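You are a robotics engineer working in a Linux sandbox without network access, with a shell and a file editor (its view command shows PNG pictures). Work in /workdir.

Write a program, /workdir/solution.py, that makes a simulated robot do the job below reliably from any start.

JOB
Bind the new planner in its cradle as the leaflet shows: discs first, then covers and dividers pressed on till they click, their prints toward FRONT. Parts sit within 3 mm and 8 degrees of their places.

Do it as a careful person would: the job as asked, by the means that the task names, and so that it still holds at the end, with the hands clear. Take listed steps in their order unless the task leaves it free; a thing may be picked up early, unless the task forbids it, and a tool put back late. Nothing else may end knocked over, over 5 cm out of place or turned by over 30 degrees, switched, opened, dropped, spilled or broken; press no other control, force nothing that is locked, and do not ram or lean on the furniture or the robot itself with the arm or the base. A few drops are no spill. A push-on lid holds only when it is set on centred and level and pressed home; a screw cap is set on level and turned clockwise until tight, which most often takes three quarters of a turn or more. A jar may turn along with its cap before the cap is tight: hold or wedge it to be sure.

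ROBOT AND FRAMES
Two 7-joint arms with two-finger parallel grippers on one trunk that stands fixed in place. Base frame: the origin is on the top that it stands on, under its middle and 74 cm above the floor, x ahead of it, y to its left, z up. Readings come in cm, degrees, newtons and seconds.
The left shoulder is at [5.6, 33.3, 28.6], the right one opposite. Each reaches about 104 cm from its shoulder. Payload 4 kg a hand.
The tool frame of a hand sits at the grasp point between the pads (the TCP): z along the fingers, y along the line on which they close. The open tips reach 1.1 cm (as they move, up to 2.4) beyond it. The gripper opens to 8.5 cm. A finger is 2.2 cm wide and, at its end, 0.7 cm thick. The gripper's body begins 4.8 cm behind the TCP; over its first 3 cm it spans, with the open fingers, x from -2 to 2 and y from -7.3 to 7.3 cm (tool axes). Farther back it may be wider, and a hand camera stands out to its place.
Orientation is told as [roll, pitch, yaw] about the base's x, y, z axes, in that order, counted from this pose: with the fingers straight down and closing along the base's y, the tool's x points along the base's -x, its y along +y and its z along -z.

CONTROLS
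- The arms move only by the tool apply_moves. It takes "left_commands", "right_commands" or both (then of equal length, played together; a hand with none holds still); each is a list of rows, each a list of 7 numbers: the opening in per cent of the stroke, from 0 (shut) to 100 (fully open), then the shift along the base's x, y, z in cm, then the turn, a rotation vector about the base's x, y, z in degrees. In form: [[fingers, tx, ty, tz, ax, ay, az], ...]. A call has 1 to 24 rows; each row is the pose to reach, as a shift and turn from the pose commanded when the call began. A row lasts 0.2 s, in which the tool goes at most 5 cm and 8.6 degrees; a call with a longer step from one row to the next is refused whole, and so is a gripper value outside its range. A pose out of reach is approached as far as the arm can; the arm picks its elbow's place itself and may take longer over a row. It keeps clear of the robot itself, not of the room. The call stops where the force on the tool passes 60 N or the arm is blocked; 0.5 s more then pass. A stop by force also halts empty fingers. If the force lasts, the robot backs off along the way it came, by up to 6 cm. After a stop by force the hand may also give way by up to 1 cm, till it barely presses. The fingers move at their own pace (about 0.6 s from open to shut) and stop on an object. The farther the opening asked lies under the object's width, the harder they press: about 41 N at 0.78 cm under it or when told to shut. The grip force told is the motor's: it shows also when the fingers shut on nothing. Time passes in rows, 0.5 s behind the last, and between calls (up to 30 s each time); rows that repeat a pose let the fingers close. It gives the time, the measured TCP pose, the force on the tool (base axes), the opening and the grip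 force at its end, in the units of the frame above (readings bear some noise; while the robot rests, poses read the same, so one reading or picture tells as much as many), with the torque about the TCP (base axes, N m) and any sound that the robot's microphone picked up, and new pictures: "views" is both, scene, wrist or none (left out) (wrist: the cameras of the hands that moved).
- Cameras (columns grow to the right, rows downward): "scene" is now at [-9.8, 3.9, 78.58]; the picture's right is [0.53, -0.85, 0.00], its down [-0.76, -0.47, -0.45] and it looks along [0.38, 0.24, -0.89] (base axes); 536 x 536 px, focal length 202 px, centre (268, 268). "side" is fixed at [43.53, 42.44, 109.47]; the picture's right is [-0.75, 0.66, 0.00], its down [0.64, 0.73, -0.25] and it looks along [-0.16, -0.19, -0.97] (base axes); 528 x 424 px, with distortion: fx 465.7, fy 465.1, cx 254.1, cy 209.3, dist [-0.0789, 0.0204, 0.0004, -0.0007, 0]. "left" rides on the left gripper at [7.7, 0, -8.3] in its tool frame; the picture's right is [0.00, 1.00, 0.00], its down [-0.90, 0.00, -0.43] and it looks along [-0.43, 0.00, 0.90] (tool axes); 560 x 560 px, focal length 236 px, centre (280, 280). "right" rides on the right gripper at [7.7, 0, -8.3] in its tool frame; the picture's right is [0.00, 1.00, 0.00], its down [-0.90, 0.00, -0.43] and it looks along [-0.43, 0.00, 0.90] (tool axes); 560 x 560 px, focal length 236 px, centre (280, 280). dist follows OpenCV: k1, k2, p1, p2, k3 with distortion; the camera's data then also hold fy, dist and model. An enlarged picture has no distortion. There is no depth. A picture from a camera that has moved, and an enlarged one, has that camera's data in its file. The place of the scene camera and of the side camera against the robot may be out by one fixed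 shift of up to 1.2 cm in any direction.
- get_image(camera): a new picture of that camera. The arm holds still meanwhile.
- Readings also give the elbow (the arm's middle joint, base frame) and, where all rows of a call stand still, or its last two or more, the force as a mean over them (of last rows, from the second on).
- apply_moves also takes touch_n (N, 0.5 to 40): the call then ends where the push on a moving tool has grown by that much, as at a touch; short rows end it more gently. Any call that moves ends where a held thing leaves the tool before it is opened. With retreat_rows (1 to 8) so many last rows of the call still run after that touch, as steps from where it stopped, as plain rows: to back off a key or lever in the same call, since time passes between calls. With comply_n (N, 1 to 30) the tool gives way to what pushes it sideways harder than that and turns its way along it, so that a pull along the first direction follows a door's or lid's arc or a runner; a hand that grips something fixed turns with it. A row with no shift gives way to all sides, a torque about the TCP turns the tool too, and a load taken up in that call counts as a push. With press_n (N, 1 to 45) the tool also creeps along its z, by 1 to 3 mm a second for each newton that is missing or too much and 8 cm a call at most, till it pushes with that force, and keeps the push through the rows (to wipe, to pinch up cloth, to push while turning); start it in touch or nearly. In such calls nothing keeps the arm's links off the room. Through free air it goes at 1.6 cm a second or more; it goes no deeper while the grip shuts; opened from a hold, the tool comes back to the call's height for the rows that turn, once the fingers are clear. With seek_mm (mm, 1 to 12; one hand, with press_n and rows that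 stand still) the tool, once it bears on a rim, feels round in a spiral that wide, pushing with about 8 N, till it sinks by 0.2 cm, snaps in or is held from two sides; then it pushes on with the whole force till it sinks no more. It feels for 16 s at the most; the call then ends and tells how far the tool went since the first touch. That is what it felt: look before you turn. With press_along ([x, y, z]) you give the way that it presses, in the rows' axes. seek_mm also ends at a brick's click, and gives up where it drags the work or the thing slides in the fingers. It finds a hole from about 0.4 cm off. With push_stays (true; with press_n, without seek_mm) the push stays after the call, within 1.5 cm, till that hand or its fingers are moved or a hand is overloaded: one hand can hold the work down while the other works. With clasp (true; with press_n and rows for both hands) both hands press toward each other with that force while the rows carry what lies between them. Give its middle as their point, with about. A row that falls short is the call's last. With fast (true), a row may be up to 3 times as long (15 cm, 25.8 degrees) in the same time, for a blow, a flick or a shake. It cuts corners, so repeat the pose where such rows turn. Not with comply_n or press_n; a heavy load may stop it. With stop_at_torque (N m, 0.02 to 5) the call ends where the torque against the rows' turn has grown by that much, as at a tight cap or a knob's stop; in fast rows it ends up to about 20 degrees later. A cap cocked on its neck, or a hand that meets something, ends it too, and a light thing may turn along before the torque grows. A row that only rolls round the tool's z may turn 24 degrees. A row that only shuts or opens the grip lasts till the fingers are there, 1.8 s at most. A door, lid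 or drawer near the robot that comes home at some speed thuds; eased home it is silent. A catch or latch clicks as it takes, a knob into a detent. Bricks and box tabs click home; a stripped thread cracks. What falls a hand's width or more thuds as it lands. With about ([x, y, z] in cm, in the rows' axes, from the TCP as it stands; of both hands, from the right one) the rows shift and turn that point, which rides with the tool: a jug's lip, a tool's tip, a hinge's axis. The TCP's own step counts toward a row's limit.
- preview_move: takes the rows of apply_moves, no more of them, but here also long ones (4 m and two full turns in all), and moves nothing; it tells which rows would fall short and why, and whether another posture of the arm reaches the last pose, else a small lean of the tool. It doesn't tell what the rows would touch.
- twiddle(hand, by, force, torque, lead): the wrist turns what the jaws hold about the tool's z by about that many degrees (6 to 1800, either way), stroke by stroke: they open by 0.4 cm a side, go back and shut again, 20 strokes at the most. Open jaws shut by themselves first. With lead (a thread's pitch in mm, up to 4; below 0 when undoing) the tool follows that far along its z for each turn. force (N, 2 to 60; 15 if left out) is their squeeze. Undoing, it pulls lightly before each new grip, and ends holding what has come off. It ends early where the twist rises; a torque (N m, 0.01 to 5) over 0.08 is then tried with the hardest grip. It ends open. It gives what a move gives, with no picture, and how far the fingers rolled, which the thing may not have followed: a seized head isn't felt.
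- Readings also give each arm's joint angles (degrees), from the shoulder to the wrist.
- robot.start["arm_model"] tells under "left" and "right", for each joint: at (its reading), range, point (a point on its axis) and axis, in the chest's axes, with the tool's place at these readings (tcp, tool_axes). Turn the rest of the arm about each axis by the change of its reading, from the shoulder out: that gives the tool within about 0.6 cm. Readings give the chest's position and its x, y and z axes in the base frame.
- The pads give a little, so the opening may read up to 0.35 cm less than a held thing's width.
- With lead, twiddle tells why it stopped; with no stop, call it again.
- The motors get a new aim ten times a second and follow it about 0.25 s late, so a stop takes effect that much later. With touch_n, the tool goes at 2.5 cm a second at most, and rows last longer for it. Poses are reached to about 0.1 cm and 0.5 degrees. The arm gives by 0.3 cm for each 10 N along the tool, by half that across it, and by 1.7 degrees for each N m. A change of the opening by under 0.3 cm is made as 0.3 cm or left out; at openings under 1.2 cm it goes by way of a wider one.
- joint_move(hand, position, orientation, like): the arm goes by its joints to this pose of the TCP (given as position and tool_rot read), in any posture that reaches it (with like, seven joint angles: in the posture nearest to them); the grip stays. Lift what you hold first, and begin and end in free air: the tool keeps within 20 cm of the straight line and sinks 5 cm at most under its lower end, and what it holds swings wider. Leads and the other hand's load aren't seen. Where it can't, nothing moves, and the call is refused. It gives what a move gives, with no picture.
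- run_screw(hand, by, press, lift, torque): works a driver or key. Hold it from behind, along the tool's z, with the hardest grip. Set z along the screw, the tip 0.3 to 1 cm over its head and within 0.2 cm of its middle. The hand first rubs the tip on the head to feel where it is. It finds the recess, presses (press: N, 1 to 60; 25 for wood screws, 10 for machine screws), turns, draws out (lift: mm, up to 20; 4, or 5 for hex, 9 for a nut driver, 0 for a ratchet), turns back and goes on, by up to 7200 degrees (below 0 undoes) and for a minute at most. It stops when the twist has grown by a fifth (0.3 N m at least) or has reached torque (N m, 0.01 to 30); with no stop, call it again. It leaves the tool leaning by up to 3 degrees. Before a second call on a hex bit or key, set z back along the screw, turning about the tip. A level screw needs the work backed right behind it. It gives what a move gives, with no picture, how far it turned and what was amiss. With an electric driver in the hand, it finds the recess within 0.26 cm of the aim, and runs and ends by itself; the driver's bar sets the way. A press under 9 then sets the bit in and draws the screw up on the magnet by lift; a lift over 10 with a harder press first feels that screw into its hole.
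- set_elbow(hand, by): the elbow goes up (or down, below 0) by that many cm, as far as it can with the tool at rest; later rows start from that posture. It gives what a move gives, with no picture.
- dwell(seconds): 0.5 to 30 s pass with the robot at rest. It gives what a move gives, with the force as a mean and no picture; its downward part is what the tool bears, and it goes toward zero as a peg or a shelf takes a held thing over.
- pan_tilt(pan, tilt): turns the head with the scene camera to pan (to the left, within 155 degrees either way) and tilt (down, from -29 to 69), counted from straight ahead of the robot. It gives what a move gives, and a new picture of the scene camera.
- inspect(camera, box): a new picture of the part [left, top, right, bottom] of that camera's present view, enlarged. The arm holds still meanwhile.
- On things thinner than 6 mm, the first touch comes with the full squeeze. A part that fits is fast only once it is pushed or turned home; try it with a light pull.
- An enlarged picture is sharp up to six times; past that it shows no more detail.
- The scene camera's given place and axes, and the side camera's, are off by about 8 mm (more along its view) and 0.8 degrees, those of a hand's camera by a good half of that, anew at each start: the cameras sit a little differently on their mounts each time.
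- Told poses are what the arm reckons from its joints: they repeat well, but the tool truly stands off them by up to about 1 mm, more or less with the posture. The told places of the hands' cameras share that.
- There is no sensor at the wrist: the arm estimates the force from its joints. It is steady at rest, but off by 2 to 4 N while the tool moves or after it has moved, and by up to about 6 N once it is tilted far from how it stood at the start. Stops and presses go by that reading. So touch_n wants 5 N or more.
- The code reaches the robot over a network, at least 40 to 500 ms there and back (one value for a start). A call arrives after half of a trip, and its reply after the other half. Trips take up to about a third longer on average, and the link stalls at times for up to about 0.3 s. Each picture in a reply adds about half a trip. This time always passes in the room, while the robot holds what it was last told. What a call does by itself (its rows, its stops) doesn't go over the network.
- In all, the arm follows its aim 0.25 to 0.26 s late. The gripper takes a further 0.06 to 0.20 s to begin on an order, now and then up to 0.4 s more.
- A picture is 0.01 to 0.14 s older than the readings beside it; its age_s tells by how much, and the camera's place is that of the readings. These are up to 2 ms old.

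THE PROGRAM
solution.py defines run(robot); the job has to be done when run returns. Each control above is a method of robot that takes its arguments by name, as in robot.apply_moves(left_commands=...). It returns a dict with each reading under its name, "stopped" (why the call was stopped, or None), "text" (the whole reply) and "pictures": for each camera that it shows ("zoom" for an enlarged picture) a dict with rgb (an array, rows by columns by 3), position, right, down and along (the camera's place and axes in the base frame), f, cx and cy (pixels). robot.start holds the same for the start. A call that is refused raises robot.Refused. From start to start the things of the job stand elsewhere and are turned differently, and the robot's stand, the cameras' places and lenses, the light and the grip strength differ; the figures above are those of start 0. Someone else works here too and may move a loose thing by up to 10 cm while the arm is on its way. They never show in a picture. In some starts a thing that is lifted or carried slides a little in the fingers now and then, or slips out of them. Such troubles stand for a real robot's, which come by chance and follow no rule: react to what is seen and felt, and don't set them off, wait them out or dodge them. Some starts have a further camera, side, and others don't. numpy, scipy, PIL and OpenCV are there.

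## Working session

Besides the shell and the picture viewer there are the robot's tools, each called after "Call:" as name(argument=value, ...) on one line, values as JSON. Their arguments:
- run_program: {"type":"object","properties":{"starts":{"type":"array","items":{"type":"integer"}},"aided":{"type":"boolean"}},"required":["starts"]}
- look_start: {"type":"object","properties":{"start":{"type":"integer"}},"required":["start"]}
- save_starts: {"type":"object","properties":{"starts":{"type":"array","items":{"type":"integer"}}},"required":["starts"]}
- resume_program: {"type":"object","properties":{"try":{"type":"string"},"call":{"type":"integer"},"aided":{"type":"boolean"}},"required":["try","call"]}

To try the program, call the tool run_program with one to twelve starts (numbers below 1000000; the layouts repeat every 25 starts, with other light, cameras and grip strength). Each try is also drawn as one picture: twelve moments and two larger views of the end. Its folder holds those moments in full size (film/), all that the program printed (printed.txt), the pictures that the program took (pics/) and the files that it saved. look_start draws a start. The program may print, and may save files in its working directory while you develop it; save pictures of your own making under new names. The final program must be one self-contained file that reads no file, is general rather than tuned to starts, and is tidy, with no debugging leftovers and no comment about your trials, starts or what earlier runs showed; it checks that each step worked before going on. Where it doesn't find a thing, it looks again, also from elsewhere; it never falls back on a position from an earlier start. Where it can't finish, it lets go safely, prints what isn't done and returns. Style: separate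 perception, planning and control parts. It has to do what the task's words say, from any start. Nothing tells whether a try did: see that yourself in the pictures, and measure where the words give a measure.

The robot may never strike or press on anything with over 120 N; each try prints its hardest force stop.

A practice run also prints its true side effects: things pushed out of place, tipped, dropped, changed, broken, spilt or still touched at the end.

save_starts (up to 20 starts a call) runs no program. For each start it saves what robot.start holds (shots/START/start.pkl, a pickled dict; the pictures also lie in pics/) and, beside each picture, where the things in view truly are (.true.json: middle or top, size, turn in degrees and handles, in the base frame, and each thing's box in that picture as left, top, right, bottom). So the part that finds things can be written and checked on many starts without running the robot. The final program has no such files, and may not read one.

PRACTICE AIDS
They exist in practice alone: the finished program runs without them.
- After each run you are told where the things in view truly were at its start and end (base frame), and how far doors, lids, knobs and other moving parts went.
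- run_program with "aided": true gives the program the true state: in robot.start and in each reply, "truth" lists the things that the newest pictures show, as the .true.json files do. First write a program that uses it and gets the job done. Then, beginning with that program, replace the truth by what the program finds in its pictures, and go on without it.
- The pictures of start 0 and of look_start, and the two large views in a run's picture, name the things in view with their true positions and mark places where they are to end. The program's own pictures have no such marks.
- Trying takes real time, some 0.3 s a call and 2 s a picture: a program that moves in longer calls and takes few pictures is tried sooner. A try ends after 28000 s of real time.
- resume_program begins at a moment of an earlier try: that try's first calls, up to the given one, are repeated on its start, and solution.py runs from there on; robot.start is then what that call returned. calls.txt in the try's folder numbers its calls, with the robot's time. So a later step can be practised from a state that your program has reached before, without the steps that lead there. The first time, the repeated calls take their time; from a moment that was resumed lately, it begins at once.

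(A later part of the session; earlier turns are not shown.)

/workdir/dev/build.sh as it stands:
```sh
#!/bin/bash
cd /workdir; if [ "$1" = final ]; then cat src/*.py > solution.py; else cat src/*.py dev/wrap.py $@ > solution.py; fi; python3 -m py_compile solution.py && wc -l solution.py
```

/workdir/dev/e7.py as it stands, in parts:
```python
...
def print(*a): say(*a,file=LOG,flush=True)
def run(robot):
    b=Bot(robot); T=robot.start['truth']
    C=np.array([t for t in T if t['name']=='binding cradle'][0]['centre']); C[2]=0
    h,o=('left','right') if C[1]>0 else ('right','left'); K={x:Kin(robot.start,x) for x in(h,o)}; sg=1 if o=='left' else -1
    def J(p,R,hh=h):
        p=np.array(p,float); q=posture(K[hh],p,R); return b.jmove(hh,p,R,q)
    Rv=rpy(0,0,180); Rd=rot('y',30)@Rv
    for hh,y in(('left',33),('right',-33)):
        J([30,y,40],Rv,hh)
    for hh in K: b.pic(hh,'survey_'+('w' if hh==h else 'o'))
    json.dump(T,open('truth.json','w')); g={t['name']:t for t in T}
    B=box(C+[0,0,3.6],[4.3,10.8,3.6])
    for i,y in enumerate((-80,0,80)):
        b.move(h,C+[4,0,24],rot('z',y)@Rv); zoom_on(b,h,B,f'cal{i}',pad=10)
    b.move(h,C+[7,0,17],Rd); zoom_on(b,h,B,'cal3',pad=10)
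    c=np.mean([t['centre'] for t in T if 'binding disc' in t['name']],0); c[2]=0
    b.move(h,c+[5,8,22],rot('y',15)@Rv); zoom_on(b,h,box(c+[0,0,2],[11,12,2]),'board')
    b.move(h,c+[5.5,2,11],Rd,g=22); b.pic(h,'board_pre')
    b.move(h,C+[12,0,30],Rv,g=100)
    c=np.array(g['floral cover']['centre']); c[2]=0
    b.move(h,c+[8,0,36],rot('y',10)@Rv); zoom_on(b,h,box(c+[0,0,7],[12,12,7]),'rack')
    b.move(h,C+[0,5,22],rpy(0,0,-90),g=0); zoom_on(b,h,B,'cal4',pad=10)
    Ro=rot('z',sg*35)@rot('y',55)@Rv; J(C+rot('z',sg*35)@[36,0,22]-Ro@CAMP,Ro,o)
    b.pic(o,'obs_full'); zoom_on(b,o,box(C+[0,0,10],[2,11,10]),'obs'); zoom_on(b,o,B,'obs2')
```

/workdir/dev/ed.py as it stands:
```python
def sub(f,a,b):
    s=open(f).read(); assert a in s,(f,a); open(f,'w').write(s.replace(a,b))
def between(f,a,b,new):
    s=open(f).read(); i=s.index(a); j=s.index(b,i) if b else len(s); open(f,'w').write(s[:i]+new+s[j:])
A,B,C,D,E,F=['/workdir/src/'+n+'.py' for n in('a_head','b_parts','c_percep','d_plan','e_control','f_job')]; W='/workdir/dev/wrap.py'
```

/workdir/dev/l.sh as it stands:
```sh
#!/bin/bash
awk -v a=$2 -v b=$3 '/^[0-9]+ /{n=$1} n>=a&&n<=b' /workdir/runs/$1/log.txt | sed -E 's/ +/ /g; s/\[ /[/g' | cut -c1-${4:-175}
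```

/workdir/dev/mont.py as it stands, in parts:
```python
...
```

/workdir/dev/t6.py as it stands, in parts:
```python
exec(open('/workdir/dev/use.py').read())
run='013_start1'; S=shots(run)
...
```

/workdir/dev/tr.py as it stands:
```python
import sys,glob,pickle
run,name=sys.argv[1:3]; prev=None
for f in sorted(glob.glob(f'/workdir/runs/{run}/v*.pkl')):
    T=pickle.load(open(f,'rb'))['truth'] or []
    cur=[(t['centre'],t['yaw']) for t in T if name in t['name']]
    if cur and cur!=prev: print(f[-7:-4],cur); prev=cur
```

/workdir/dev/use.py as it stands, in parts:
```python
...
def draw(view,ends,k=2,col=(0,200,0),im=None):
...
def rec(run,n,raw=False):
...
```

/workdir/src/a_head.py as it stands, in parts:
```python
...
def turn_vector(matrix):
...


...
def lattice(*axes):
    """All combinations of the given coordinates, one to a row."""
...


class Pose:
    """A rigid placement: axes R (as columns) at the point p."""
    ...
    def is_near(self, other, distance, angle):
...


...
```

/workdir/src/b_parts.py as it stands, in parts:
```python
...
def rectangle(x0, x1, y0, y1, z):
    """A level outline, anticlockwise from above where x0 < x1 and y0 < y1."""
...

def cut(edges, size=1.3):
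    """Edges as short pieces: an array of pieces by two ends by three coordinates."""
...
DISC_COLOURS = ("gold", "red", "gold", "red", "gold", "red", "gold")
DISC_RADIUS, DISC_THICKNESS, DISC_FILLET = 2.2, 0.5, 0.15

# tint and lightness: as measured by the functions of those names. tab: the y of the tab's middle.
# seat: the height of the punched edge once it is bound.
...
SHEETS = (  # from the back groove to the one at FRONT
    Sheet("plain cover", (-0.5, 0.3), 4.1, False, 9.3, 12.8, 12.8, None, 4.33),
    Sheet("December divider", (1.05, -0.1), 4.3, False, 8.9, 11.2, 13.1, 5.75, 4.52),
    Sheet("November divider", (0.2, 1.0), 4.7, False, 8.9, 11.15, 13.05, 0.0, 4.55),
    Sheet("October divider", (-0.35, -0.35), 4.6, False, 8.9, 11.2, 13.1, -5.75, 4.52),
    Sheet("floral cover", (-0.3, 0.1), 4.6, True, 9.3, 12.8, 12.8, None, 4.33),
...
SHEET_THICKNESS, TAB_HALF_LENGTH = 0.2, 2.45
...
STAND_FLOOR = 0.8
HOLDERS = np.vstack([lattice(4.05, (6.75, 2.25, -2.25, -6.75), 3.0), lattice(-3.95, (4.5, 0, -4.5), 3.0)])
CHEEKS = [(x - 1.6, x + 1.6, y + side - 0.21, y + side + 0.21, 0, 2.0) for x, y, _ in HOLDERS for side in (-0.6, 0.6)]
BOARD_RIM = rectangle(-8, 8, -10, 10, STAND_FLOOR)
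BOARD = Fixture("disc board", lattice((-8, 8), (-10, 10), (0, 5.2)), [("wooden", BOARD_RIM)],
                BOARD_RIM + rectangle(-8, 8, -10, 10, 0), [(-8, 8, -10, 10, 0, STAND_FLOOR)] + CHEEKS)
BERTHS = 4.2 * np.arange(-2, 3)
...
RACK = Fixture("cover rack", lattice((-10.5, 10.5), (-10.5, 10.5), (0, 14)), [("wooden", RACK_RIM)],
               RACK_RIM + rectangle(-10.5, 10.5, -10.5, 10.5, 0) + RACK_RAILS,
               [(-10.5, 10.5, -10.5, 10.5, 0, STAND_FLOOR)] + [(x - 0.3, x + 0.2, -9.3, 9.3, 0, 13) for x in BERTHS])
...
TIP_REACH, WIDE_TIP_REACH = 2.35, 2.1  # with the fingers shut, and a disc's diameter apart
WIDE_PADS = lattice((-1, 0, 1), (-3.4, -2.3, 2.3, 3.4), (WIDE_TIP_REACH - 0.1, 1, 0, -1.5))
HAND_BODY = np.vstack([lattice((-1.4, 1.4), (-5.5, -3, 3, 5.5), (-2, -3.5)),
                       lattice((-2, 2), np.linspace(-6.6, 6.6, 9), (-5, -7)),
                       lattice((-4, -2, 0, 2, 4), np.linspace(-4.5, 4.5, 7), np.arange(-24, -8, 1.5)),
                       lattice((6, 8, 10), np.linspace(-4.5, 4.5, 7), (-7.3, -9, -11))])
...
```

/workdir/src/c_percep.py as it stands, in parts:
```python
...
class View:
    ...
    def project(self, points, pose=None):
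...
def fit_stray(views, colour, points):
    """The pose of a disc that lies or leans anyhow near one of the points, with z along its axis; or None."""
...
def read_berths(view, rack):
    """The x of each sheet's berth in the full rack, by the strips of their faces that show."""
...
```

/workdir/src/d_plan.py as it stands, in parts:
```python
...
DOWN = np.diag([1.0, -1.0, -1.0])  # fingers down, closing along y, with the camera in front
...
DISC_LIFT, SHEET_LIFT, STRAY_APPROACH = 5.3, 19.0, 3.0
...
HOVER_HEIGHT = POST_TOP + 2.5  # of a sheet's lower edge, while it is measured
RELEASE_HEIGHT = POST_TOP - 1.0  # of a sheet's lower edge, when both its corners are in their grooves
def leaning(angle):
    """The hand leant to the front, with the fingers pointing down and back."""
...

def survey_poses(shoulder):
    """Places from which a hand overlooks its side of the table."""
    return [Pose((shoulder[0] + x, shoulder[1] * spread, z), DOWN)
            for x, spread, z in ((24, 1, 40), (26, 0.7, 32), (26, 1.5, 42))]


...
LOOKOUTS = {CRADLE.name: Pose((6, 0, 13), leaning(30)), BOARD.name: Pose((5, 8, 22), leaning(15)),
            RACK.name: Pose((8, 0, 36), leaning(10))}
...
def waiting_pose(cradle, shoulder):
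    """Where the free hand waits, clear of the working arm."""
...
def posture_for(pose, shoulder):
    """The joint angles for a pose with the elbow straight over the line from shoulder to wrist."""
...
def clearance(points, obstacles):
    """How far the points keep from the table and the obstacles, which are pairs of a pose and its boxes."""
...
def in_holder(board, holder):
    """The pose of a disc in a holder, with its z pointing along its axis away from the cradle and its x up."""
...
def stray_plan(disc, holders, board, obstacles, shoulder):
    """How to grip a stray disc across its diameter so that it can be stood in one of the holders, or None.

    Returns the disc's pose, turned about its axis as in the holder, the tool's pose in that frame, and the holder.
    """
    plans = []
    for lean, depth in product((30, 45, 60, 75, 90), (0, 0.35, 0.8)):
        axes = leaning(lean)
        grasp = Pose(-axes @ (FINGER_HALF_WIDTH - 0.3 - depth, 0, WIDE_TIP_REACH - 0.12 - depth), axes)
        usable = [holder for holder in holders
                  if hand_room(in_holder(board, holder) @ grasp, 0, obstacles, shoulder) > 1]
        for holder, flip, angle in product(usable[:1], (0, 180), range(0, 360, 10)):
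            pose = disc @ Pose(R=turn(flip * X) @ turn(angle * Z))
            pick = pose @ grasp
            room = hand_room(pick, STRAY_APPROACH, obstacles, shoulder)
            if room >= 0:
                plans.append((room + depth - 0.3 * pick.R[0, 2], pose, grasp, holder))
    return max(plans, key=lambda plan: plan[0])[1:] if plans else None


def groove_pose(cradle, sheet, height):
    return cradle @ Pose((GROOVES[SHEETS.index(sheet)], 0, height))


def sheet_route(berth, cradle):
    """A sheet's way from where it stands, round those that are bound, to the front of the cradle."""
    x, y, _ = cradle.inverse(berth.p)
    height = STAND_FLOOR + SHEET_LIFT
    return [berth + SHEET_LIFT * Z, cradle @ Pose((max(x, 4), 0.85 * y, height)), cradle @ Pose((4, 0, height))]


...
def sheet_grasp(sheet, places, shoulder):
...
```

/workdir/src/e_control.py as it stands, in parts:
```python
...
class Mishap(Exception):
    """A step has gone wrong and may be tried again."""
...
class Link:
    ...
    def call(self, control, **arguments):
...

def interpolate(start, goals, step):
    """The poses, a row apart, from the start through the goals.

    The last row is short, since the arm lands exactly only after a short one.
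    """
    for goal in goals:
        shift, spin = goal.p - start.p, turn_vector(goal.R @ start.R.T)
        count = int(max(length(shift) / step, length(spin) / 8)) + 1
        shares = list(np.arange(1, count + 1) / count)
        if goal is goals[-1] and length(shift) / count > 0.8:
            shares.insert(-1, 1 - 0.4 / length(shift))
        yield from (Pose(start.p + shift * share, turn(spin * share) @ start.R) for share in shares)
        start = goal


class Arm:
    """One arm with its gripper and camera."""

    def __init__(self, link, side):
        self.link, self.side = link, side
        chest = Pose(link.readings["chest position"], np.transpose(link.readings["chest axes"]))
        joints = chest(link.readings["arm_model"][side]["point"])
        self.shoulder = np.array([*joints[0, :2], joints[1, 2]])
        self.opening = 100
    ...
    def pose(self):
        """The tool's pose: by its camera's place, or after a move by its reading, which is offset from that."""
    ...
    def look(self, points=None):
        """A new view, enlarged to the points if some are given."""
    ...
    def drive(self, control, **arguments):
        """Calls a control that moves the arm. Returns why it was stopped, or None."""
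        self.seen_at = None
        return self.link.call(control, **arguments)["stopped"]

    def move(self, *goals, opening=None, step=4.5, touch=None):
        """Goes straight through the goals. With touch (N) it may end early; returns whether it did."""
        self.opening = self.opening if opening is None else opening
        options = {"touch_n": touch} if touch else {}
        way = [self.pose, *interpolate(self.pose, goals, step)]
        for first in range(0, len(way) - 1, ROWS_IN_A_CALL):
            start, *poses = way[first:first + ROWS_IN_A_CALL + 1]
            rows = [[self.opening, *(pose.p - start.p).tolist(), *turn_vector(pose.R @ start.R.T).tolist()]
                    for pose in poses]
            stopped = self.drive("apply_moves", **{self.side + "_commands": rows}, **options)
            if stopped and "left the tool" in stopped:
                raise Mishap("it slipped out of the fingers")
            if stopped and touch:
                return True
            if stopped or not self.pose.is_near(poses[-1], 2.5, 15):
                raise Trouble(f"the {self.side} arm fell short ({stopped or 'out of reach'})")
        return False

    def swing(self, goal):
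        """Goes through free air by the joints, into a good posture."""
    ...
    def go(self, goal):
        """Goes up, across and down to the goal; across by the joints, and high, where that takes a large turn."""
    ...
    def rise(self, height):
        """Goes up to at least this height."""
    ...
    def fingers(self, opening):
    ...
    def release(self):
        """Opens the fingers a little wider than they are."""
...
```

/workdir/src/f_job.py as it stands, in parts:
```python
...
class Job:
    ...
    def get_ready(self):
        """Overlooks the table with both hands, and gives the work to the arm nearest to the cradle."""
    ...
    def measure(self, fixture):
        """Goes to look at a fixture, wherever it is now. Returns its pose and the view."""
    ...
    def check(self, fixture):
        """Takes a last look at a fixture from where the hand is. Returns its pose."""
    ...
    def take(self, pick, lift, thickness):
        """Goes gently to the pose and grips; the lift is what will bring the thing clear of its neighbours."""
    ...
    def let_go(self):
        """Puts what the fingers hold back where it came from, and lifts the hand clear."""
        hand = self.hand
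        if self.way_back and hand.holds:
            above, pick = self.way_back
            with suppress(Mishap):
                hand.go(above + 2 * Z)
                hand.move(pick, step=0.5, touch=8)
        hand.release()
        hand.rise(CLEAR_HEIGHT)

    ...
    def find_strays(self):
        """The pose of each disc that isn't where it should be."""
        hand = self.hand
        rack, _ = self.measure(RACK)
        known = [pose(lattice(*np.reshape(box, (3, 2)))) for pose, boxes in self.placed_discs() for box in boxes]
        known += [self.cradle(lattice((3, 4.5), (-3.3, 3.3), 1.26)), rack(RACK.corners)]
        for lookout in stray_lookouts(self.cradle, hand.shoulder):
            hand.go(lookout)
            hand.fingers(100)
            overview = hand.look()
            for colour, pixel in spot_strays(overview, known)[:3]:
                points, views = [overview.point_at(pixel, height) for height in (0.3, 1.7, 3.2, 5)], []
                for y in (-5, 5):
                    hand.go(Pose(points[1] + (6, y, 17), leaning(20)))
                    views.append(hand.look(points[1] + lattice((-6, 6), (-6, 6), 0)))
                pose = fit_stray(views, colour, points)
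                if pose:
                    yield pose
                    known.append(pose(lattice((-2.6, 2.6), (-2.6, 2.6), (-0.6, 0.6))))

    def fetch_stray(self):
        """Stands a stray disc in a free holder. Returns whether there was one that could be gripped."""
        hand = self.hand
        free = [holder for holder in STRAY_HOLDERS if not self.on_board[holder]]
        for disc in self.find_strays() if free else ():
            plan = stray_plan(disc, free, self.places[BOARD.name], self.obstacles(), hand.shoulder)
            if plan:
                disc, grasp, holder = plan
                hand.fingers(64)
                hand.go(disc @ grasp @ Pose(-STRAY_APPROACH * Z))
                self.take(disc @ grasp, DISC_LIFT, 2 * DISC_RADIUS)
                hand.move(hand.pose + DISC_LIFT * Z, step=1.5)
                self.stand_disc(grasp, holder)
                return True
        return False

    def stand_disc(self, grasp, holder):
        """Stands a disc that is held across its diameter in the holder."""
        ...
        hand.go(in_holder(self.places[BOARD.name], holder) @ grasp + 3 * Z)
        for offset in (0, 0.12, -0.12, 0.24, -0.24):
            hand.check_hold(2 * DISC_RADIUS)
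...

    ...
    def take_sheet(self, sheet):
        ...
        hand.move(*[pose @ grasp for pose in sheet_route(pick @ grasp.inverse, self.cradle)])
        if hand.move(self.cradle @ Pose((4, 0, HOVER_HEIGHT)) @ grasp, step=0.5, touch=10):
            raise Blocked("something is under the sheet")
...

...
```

View /workdir/runs/022_start103/film.png

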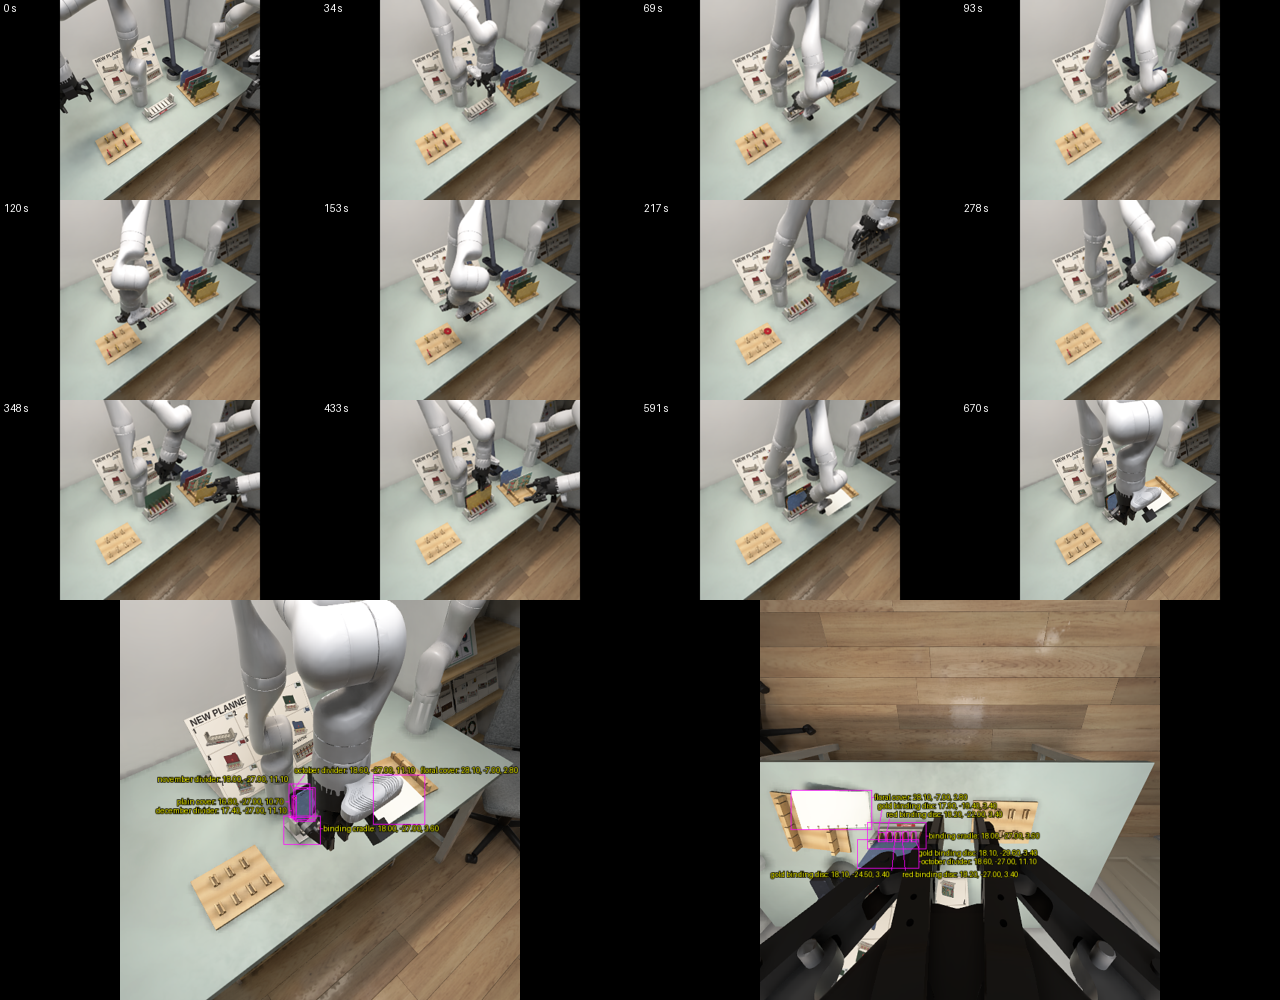

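```bash
cd /workdir && cat > /tmp/a.py <<'E'
exec(open('dev/use.py').read())
ims=[]
for run,n in(('022_start107',158),('022_start107',163),('022_start107',171),('022_start107',175)):
    v=rec(run,n)
    print([ (t['name'][:4],t['centre'],t['tilt'],t['yaw']) for t in v.truth if ('binding disc' in t['name'] and t['centre'][2]>4) or 'board' in t['name']])
    p=v.stands['disc board']
    ims.append(draw(v,v.project(p(cut([e for c in CHEEKS for e in rectangle(*c[:4],c[5])]))),k=1))
cv2.imwrite('/tmp/m.png',np.hstack(ims[:2]))
E
python3 /tmp/a.py; dev/l.sh 022_start107 205 350 150 | grep "fit_stray\|fit_held\|take r\|STOP\|release" | sed 's/ q \[[^]]*\]//'
```

```text
[('red ', [27.8, -62.6, 5.9], 90, 11.0), ('gold', [27.7, -62.1, 5.9], 90, 11.0), ('disc', [22.6, -56.7, 1.0], 0, 101.0)]
[('red ', [27.8, -62.5, 6.0], 89, 10.0), ('gold', [27.7, -62.0, 5.9], 89, 10.0), ('disc', [22.6, -56.7, 1.0], 0, 101.0)]
[('red ', [27.7, -62.3, 6.0], 89, 10.0), ('gold', [27.6, -61.8, 5.9], 90, 10.0), ('disc', [22.6, -56.7, 1.0], 0, 101.0)]
[('red ', [27.9, -62.6, 6.0], 89, 10.0), ('gold', [27.8, -62.1, 6.0], 89, 10.0), ('disc', [22.6, -56.7, 1.0], 0, 101.0)]
205 take r 297.4 [26.47, -43.62, 2.83] [4.2, -20.1, 125.0] F [0.2, -1.1, 1.1] gap 5.48
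206 take r 299.3 [26.47, -43.62, 2.85] [4.2, -20.0, 125.0] F [0.6, -1.6, 1.2] gap 4.4
 * fit_held_disc <[27.9 -62.58 5.9 ] [76.38 -63.83 77.26]> 0.96 <[-0.07 -0.01 0.04] [-0.11 0.44 0. ]>
214 stand_disc r 317.6 [28.07, -64.08, 4.64] [-0.2, 60.6, -79.2] F [1.4, -2.0, 2.9] gap 4.4 STOP row 9 (right hand): the 
 * fit_held_disc <[27.79 -62.39 5.98] [77.33 -63.79 77.13]> 0.95 <[0. 0. 0.01] [0.02 0.01 -0. ]>
218 stand_disc r 321.4 [28.2, -64.16, 4.64] [0.4, 60.3, -79.1] F [1.7, -0.4, 3.2] gap 4.4 STOP row 9 (right hand): the fo
 * fit_held_disc <[27.83 -62.5 5.97] [77.27 -63.76 77.19]> 0.95 <[-0.01 -0. -0. ] [0.03 0.03 -0. ]>
222 stand_disc r 325.3 [28.08, -63.94, 4.64] [-0.1, 60.6, -79.1] F [1.9, -0.5, 2.5] gap 4.4 STOP row 9 (right hand): the 
 * fit_held_disc <[27.82 -62.27 5.97] [77.26 -63.69 77.27]> 0.96 <[-0.02 -0. -0.01] [0.04 0.05 0. ]>
226 stand_disc r 329.3 [28.18, -64.32, 4.64] [-0.1, 60.6, -79.1] F [3.1, -2.2, 2.2] gap 4.4 STOP row 10 (right hand): the
 * fit_held_disc <[27.84 -62.58 5.97] [76.81 -63.95 76.88]> 0.95 <[0.01 -0.01 0.01] [-0.06 -0.02 -0. ]>
230 stand_disc r 333.4 [28.03, -63.87, 4.64] [-0.1, 60.6, -79.1] F [2.8, 0.4, 3.8] gap 4.4 STOP row 10 (right hand): the 
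236 release r 353.0 [26.41, -43.66, 3.08] [3.6, -20.2, 125.2] F [0.4, 1.1, 1.2] gap 5.56
 * fit_stray <[26.27 -43.68 0.84] [-4.27 -0.51 1.35]> red n [-0.01 0.07 1. ] share [0.79 0.92]
260 take r 386.6 [26.34, -44.01, 2.5] [0.4, -26.0, 101.1] F [1.7, -0.1, 0.5] gap 5.43
261 take r 388.3 [26.35, -44.01, 2.51] [0.5, -25.5, 101.0] F [2.4, -0.2, 0.2] gap 4.4
 * fit_held_disc <[27.85 -62.62 5.34] [79.65 -66.32 75.31]> 0.82 <[-0.61 0.02 0.06] [-0.34 -3.21 0. ]>
270 release r 408.1 [28.13, -64.01, 4.42] [0.0, 57.4, -79.0] F [0.5, -0.3, 0.9] gap 5.56
 * fit_stray <[27.75 -60.39 2.24] [0.2 -0.06 -0.06]> red n [-0. -0. 1.] share [0.97 0.96]
294 take r 448.8 [28.9, -60.26, 4.16] [-0.1, -29.8, -169.9] F [0.5, 1.4, 3.4] gap 5.43 STOP row 6 (right hand): the force o
295 release r 450.0 [28.82, -60.19, 4.17] [-0.1, -29.9, -169.9] F [0.7, 1.1, 1.1] gap 6.64
 * fit_stray <[27.73 -60.39 2.19] [0.22 0.13 -0.07]> red n [0. -0. 1.] share [0.96 0.96]
318 take r 482.2 [28.85, -60.29, 4.15] [-0.6, -29.9, -169.8] F [1.1, 1.5, 1.9] gap 5.43 STOP row 6 (right hand): the force o
319 release r 483.4 [28.87, -60.22, 4.12] [-0.5, -29.9, -169.8] F [0.9, 0.6, 0.7] gap 6.64
 * fit_stray <[27.7 -60.38 2.17] [-0.3 0.25 0. ]> red n [0. 0.01 1. ] share [0.9 0.93]
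343 take r 518.8 [27.98, -60.78, 3.89] [0.4, -30.1, 119.7] F [2.7, 0.1, 1.7] gap 5.43
344 take r 520.7 [27.98, -60.79, 3.9] [0.4, -30.1, 119.7] F [3.3, 0.4, 1.5] gap 4.35
```

View /tmp/m.png

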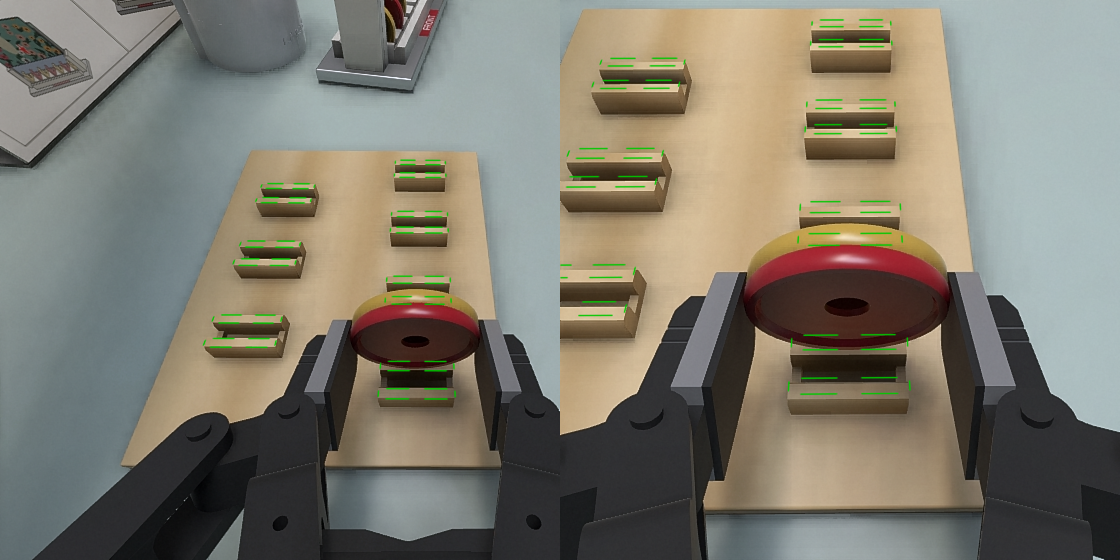

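```bash
cd /workdir && grep -h -B3 "TEST DROP" runs/021_start0/log.txt runs/021_start13/log.txt | grep -v "^--" | awk 'NR%4!=1' | sed 's/ q \[[^]]*\]//; s/ F \[[^]]*\]//' | cut -c1-130; python3 dev/tr.py 021_start13 red 2>&1 | head -20
```

```text
28 take  l 62.6 [28.1, -0.92, 4.5] [0.2, -30.1, -177.8] gap 0.48
29 _drop  l 65.1 [25.11, 15.43, 9.41] [0.2, -29.9, -179.9] gap 1.68
  !! Mishap TEST DROP at [28.47 15.39  9.79] ['do', 'set_discs', '_drop']
57 take  l 104.2 [28.4, -9.87, 4.46] [0.3, -30.0, -178.3] gap 0.53
58 _drop  l 105.8 [28.41, -0.9, 9.85] [0.2, -29.8, -178.8] gap 1.68
  !! Mishap TEST DROP at [28.46 -5.46  9.79] ['do', 'set_discs', '_drop']
86 take  l 145.9 [18.89, -7.94, 5.51] [-0.1, -29.8, -177.6] gap 0.48
87 _drop  l 148.4 [26.82, 16.14, 10.75] [0.4, -30.3, 179.8] gap 1.68
  !! Mishap TEST DROP at [26.97 12.01 10.77] ['do', 'set_discs', '_drop']
99 take  l 165.7 [27.11, -14.29, 5.51] [0.2, -30.3, -178.2] gap 0.48
100 _drop  l 167.6 [26.97, -0.83, 10.78] [0.3, -29.5, -179.3] gap 1.68
  !! Mishap TEST DROP at [27.05 -5.41 10.77] ['do', 'set_discs', '_drop']
28 take  r 69.2 [28.89, -56.24, 4.45] [0.0, -30.1, 179.9] gap 0.48
29 _drop  r 71.8 [28.4, -39.54, 9.84] [0.4, -30.0, 180.0] gap 1.67
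  !! Mishap TEST DROP at [ 28.44 -43.23   9.79] ['do', 'set_discs', '_drop']
54 take  r 114.9 [27.35, -60.71, 5.45] [-0.3, -30.0, -179.8] gap 0.48
55 _drop  r 118.3 [19.65, -37.06, 9.21] [0.7, -30.2, 179.8] gap 1.67
  !! Mishap TEST DROP at [ 23.14 -37.02   9.89] ['do', 'set_discs', '_drop']
83 take  r 166.1 [20.89, -58.43, 4.47] [-0.1, -29.9, -179.9] gap 0.53
84 _drop  r 168.3 [28.45, -46.95, 9.81] [0.6, -29.9, 180.0] gap 1.67
  !! Mishap TEST DROP at [ 26.57 -49.79   9.79] ['do', 'set_discs', '_drop']
96 take  r 189.8 [19.47, -62.89, 5.46] [-0.2, -30.1, -179.8] gap 0.48
97 _drop  r 192.3 [26.91, -43.62, 10.8] [0.6, -30.3, 180.0] gap 1.67
  !! Mishap TEST DROP at [ 26.95 -46.91  10.77] ['do', 'set_discs', '_drop']
001 [([26.1, -69.8, 3.0], 180.0), ([18.1, -63.0, 3.0], 180.0), ([26.1, -60.8, 3.0], 180.0)]
034 [([26.1, -69.7, 3.0], -180.0), ([18.1, -63.0, 3.0], -180.0), ([26.1, -60.7, 3.0], -180.0)]
047 [([26.1, -69.7, 3.0], -180.0), ([18.1, -63.0, 3.0], -180.0), ([25.9, -60.8, 3.0], 180.0)]
060 [([26.1, -69.7, 3.0], -180.0), ([18.1, -63.0, 3.0], -180.0), ([229.8, -19.0, -71.8], -25.0)]
069 [([26.1, -69.7, 3.0], -180.0), ([18.1, -62.9, 3.0], -180.0), ([229.8, -19.0, -71.8], -25.0)]
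162 [([18.1, -37.1, 3.4], -180.0), ([23.8, -45.2, 0.5], 109.0), ([229.8, -19.0, -71.8], -25.0)]
188 [([18.1, -37.1, 3.4], -180.0), ([25.9, -69.4, 5.8], -179.0), ([229.8, -19.0, -71.8], -25.0)]
196 [([18.1, -37.1, 3.4], -180.0), ([26.0, -69.5, 3.0], -180.0), ([229.8, -19.0, -71.8], -25.0)]
205 [([18.1, -37.1, 3.4], -180.0), ([25.5, -26.9, 8.4], -180.0), ([229.8, -19.0, -71.8], -25.0)]
212 [([18.1, -37.1, 3.4], -180.0), ([18.0, -26.9, 3.4], -180.0), ([229.8, -19.0, -71.8], -25.0)]
```

```bash
cd /workdir && cat > /tmp/e.py <<'E'
exec(open('dev/ed.py').read())
sub(B,"CHEEKS = [(x - 1.6, x + 1.6, y + side - 0.21, y + side + 0.21, 0, 2.0) for x, y, _ in HOLDERS for side in (-0.6, 0.6)]","HOLDER_BOXES = [(x - 1.6, x + 1.6, y - 0.81, y + 0.81, 0, 2.0) for x, y, _ in HOLDERS]")
sub(B,"+ CHEEKS)","+ HOLDER_BOXES)")
sub(B,"(-3.4, -2.3, 2.3, 3.4)","(-3.5, -2.9, -2.3, 2.3, 2.9, 3.5)")
sub(B,"DISC_RADIUS, DISC_THICKNESS, DISC_FILLET = 2.2, 0.5, 0.15\n","DISC_RADIUS, DISC_THICKNESS, DISC_FILLET = 2.2, 0.5, 0.15\nDISC_BODY = [(-2.1, 2.1, -1.1, 1.1, -0.25, 0.25), (-1.1, 1.1, -2.1, 2.1, -0.25, 0.25)]\n")
sub(D,"cradle @ Pose((max(x, 4), 0.85 * y, height)), cradle @ Pose((4, 0, height))]","cradle @ Pose((max(x, 4), 0.85 * y, height)), cradle @ Pose((5.5, 0, height))]")
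sub(F,"self.cradle @ Pose((4, 0, HOVER_HEIGHT))","self.cradle @ Pose((5.5, 0, HOVER_HEIGHT))")
sub(D,"            if room >= 0:\n","            if room >= 0 and abs(posture_for(pick, shoulder)[6]) < 135:\n")
sub(E,'''        return self.link.call(control, **arguments)["stopped"]
''','''        stopped = self.link.call(control, **arguments)["stopped"]
        if stopped and "left the tool" in stopped:
            raise Mishap("it slipped out of the fingers")
        return stopped
''')
sub(E,'''            if stopped and "left the tool" in stopped:
                raise Mishap("it slipped out of the fingers")
            if stopped and touch:''','''            if stopped and touch:''')
sub(F,'''        """The pose of each disc that isn't where it should be."""''','''        """The poses of the discs that aren't where they should be, from each place that shows some."""''')
sub(F,'''            overview = hand.look()
            for colour''','''            overview, strays = hand.look(), []
            for colour''')
sub(F,'''                pose = fit_stray(views, colour, points)
                if pose:
                    yield pose
                    known.append(pose(lattice((-2.6, 2.6), (-2.6, 2.6), (-0.6, 0.6))))
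''','''                pose = fit_stray(views, colour, points)
                if pose and not any(pose.is_near(other, 0.4, 181) for other in strays):
                    strays.append(pose)
                    known.append(pose(lattice((-2.6, 2.6), (-2.6, 2.6), (-0.6, 0.6))))
            yield sorted(strays, key=lambda stray: -stray.p[2])
''')
between(F,"        for disc in self.find_strays() if free else ():","        for offset in (0, 0.12",'''        for strays in self.find_strays() if free else ():
            for disc in strays:
                obstacles = self.obstacles() + [(other, DISC_BODY) for other in strays if other is not disc]
                plan = stray_plan(disc, free, self.places[BOARD.name], obstacles, self.hand.shoulder)
                if plan:
                    self.stand_disc(*plan)
                    return True
        return False

    def stand_disc(self, disc, grasp, holder):
        """Takes a disc across its diameter and stands it in the holder."""
        hand = self.hand
        hand.fingers(64)
        hand.go(disc @ grasp @ Pose(-STRAY_APPROACH * Z))
        self.take(disc @ grasp, DISC_LIFT, 2 * DISC_RADIUS)
        place = in_holder(self.places[BOARD.name], holder) @ grasp
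        hand.move(*stray_route(hand.pose, place + 3 * Z, self.obstacles()), step=3)
''')
sub(F,'''        hand = self.hand
        free = [holder''','''        free = [holder''')
sub(D,"def groove_pose(",'''def stray_route(pick, goal, obstacles):
    """The tool's lowest clear way with a stray disc: up, across with the camera to the front, and round to the goal."""
    for lift in range(2, 20):
        up = pick + lift * Z
        route = [up, Pose((*goal.p[:2], max(up.p[2], goal.p[2])), leaning(30)), goal]
        way = interpolate(up, route[1:], 1.0)
        if all(clearance(pose(np.vstack([WIDE_PADS, HAND_BODY])), obstacles) > 1 for pose in way):
            break
    return route


def groove_pose(''')
s=open(E).read(); i=s.index("def interpolate("); j=s.index("class Arm:"); f=s[i:j]; open(E,'w').write(s[:i]+s[j:])
sub(D,"def survey_poses(",f+"def survey_poses(")
E
python3 /tmp/e.py; cat > dev/x4.py <<'E'
# practice only: lets a sheet go on its way, and photographs where it lands
import zlib
_rng=None
def _do(s):
    global _rng
    _rng=np.random.default_rng(zlib.crc32(str(s.link.robot.start['left_position']+s.link.robot.start['right_position']).encode())+SEED)
    s.get_ready(); s.hand.move(s.cradle @ Pose((8, 0, 34), DOWN))
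    s.watcher.swing(waiting_pose(s.cradle, s.watcher.shoulder))
    k=int(_rng.integers(0,5))
    for sheet in SHEETS[:k]:
        g=s.take_sheet(sheet); gr=groove_pose(s.cradle,sheet,0)@g
        s.hand.move(gr+8*Z,gr+6.2*Z,step=.5,touch=8); s.hand.release(); s.hand.move(s.hand.pose+3*Z)
    drop(s,SHEETS[k],int(_rng.integers(5,11)))
    rack=s.places[RACK.name]; h=s.hand
    h.rise(30); h.fingers(100)
    for p in (rack@LOOKOUTS[RACK.name],Pose(rack.p+(10,-14,30),leaning(10)),Pose(rack.p+(22,-6,26),leaning(25))):
        h.go(p); h.look(); h.look(rack(lattice((-14,16),(-22,12),0)))
def drop(s,sheet,k):
    hand=s.hand
    rack, view = s.measure(RACK); s.berths = s.berths or read_berths(view, rack)
    berth = Pose((s.berths[sheet], 0, STAND_FLOOR))
    grasp = sheet_grasp(sheet, [rack @ berth, groove_pose(s.cradle, sheet, RELEASE_HEIGHT)], hand.shoulder)
    hand.move(rack @ berth @ grasp + 4 * Z, opening=40); pick = s.check(RACK) @ berth @ grasp
    s.take(pick, SHEET_LIFT, SHEET_THICKNESS)
    way=list(interpolate(hand.pose,[p@grasp for p in sheet_route(pick @ grasp.inverse, s.cradle)],4.5)); st=hand.pose
    rows=[[0 if i<k-1 else 20,*(p.p-st.p).tolist(),*turn_vector(p.R@st.R.T).tolist()] for i,p in enumerate(way[:k+2])]
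    hand.drive('apply_moves',**{hand.side+'_commands':rows}); hand.opening=20
    Mishap(f'TEST DROP {sheet.name} row {k} at {(way[k]@grasp.inverse).p}')
Job.do=_do; Job.finish=lambda s:None; SEED=0
E
dev/build.sh dev/x4.py
```

```text
1334 solution.py
```

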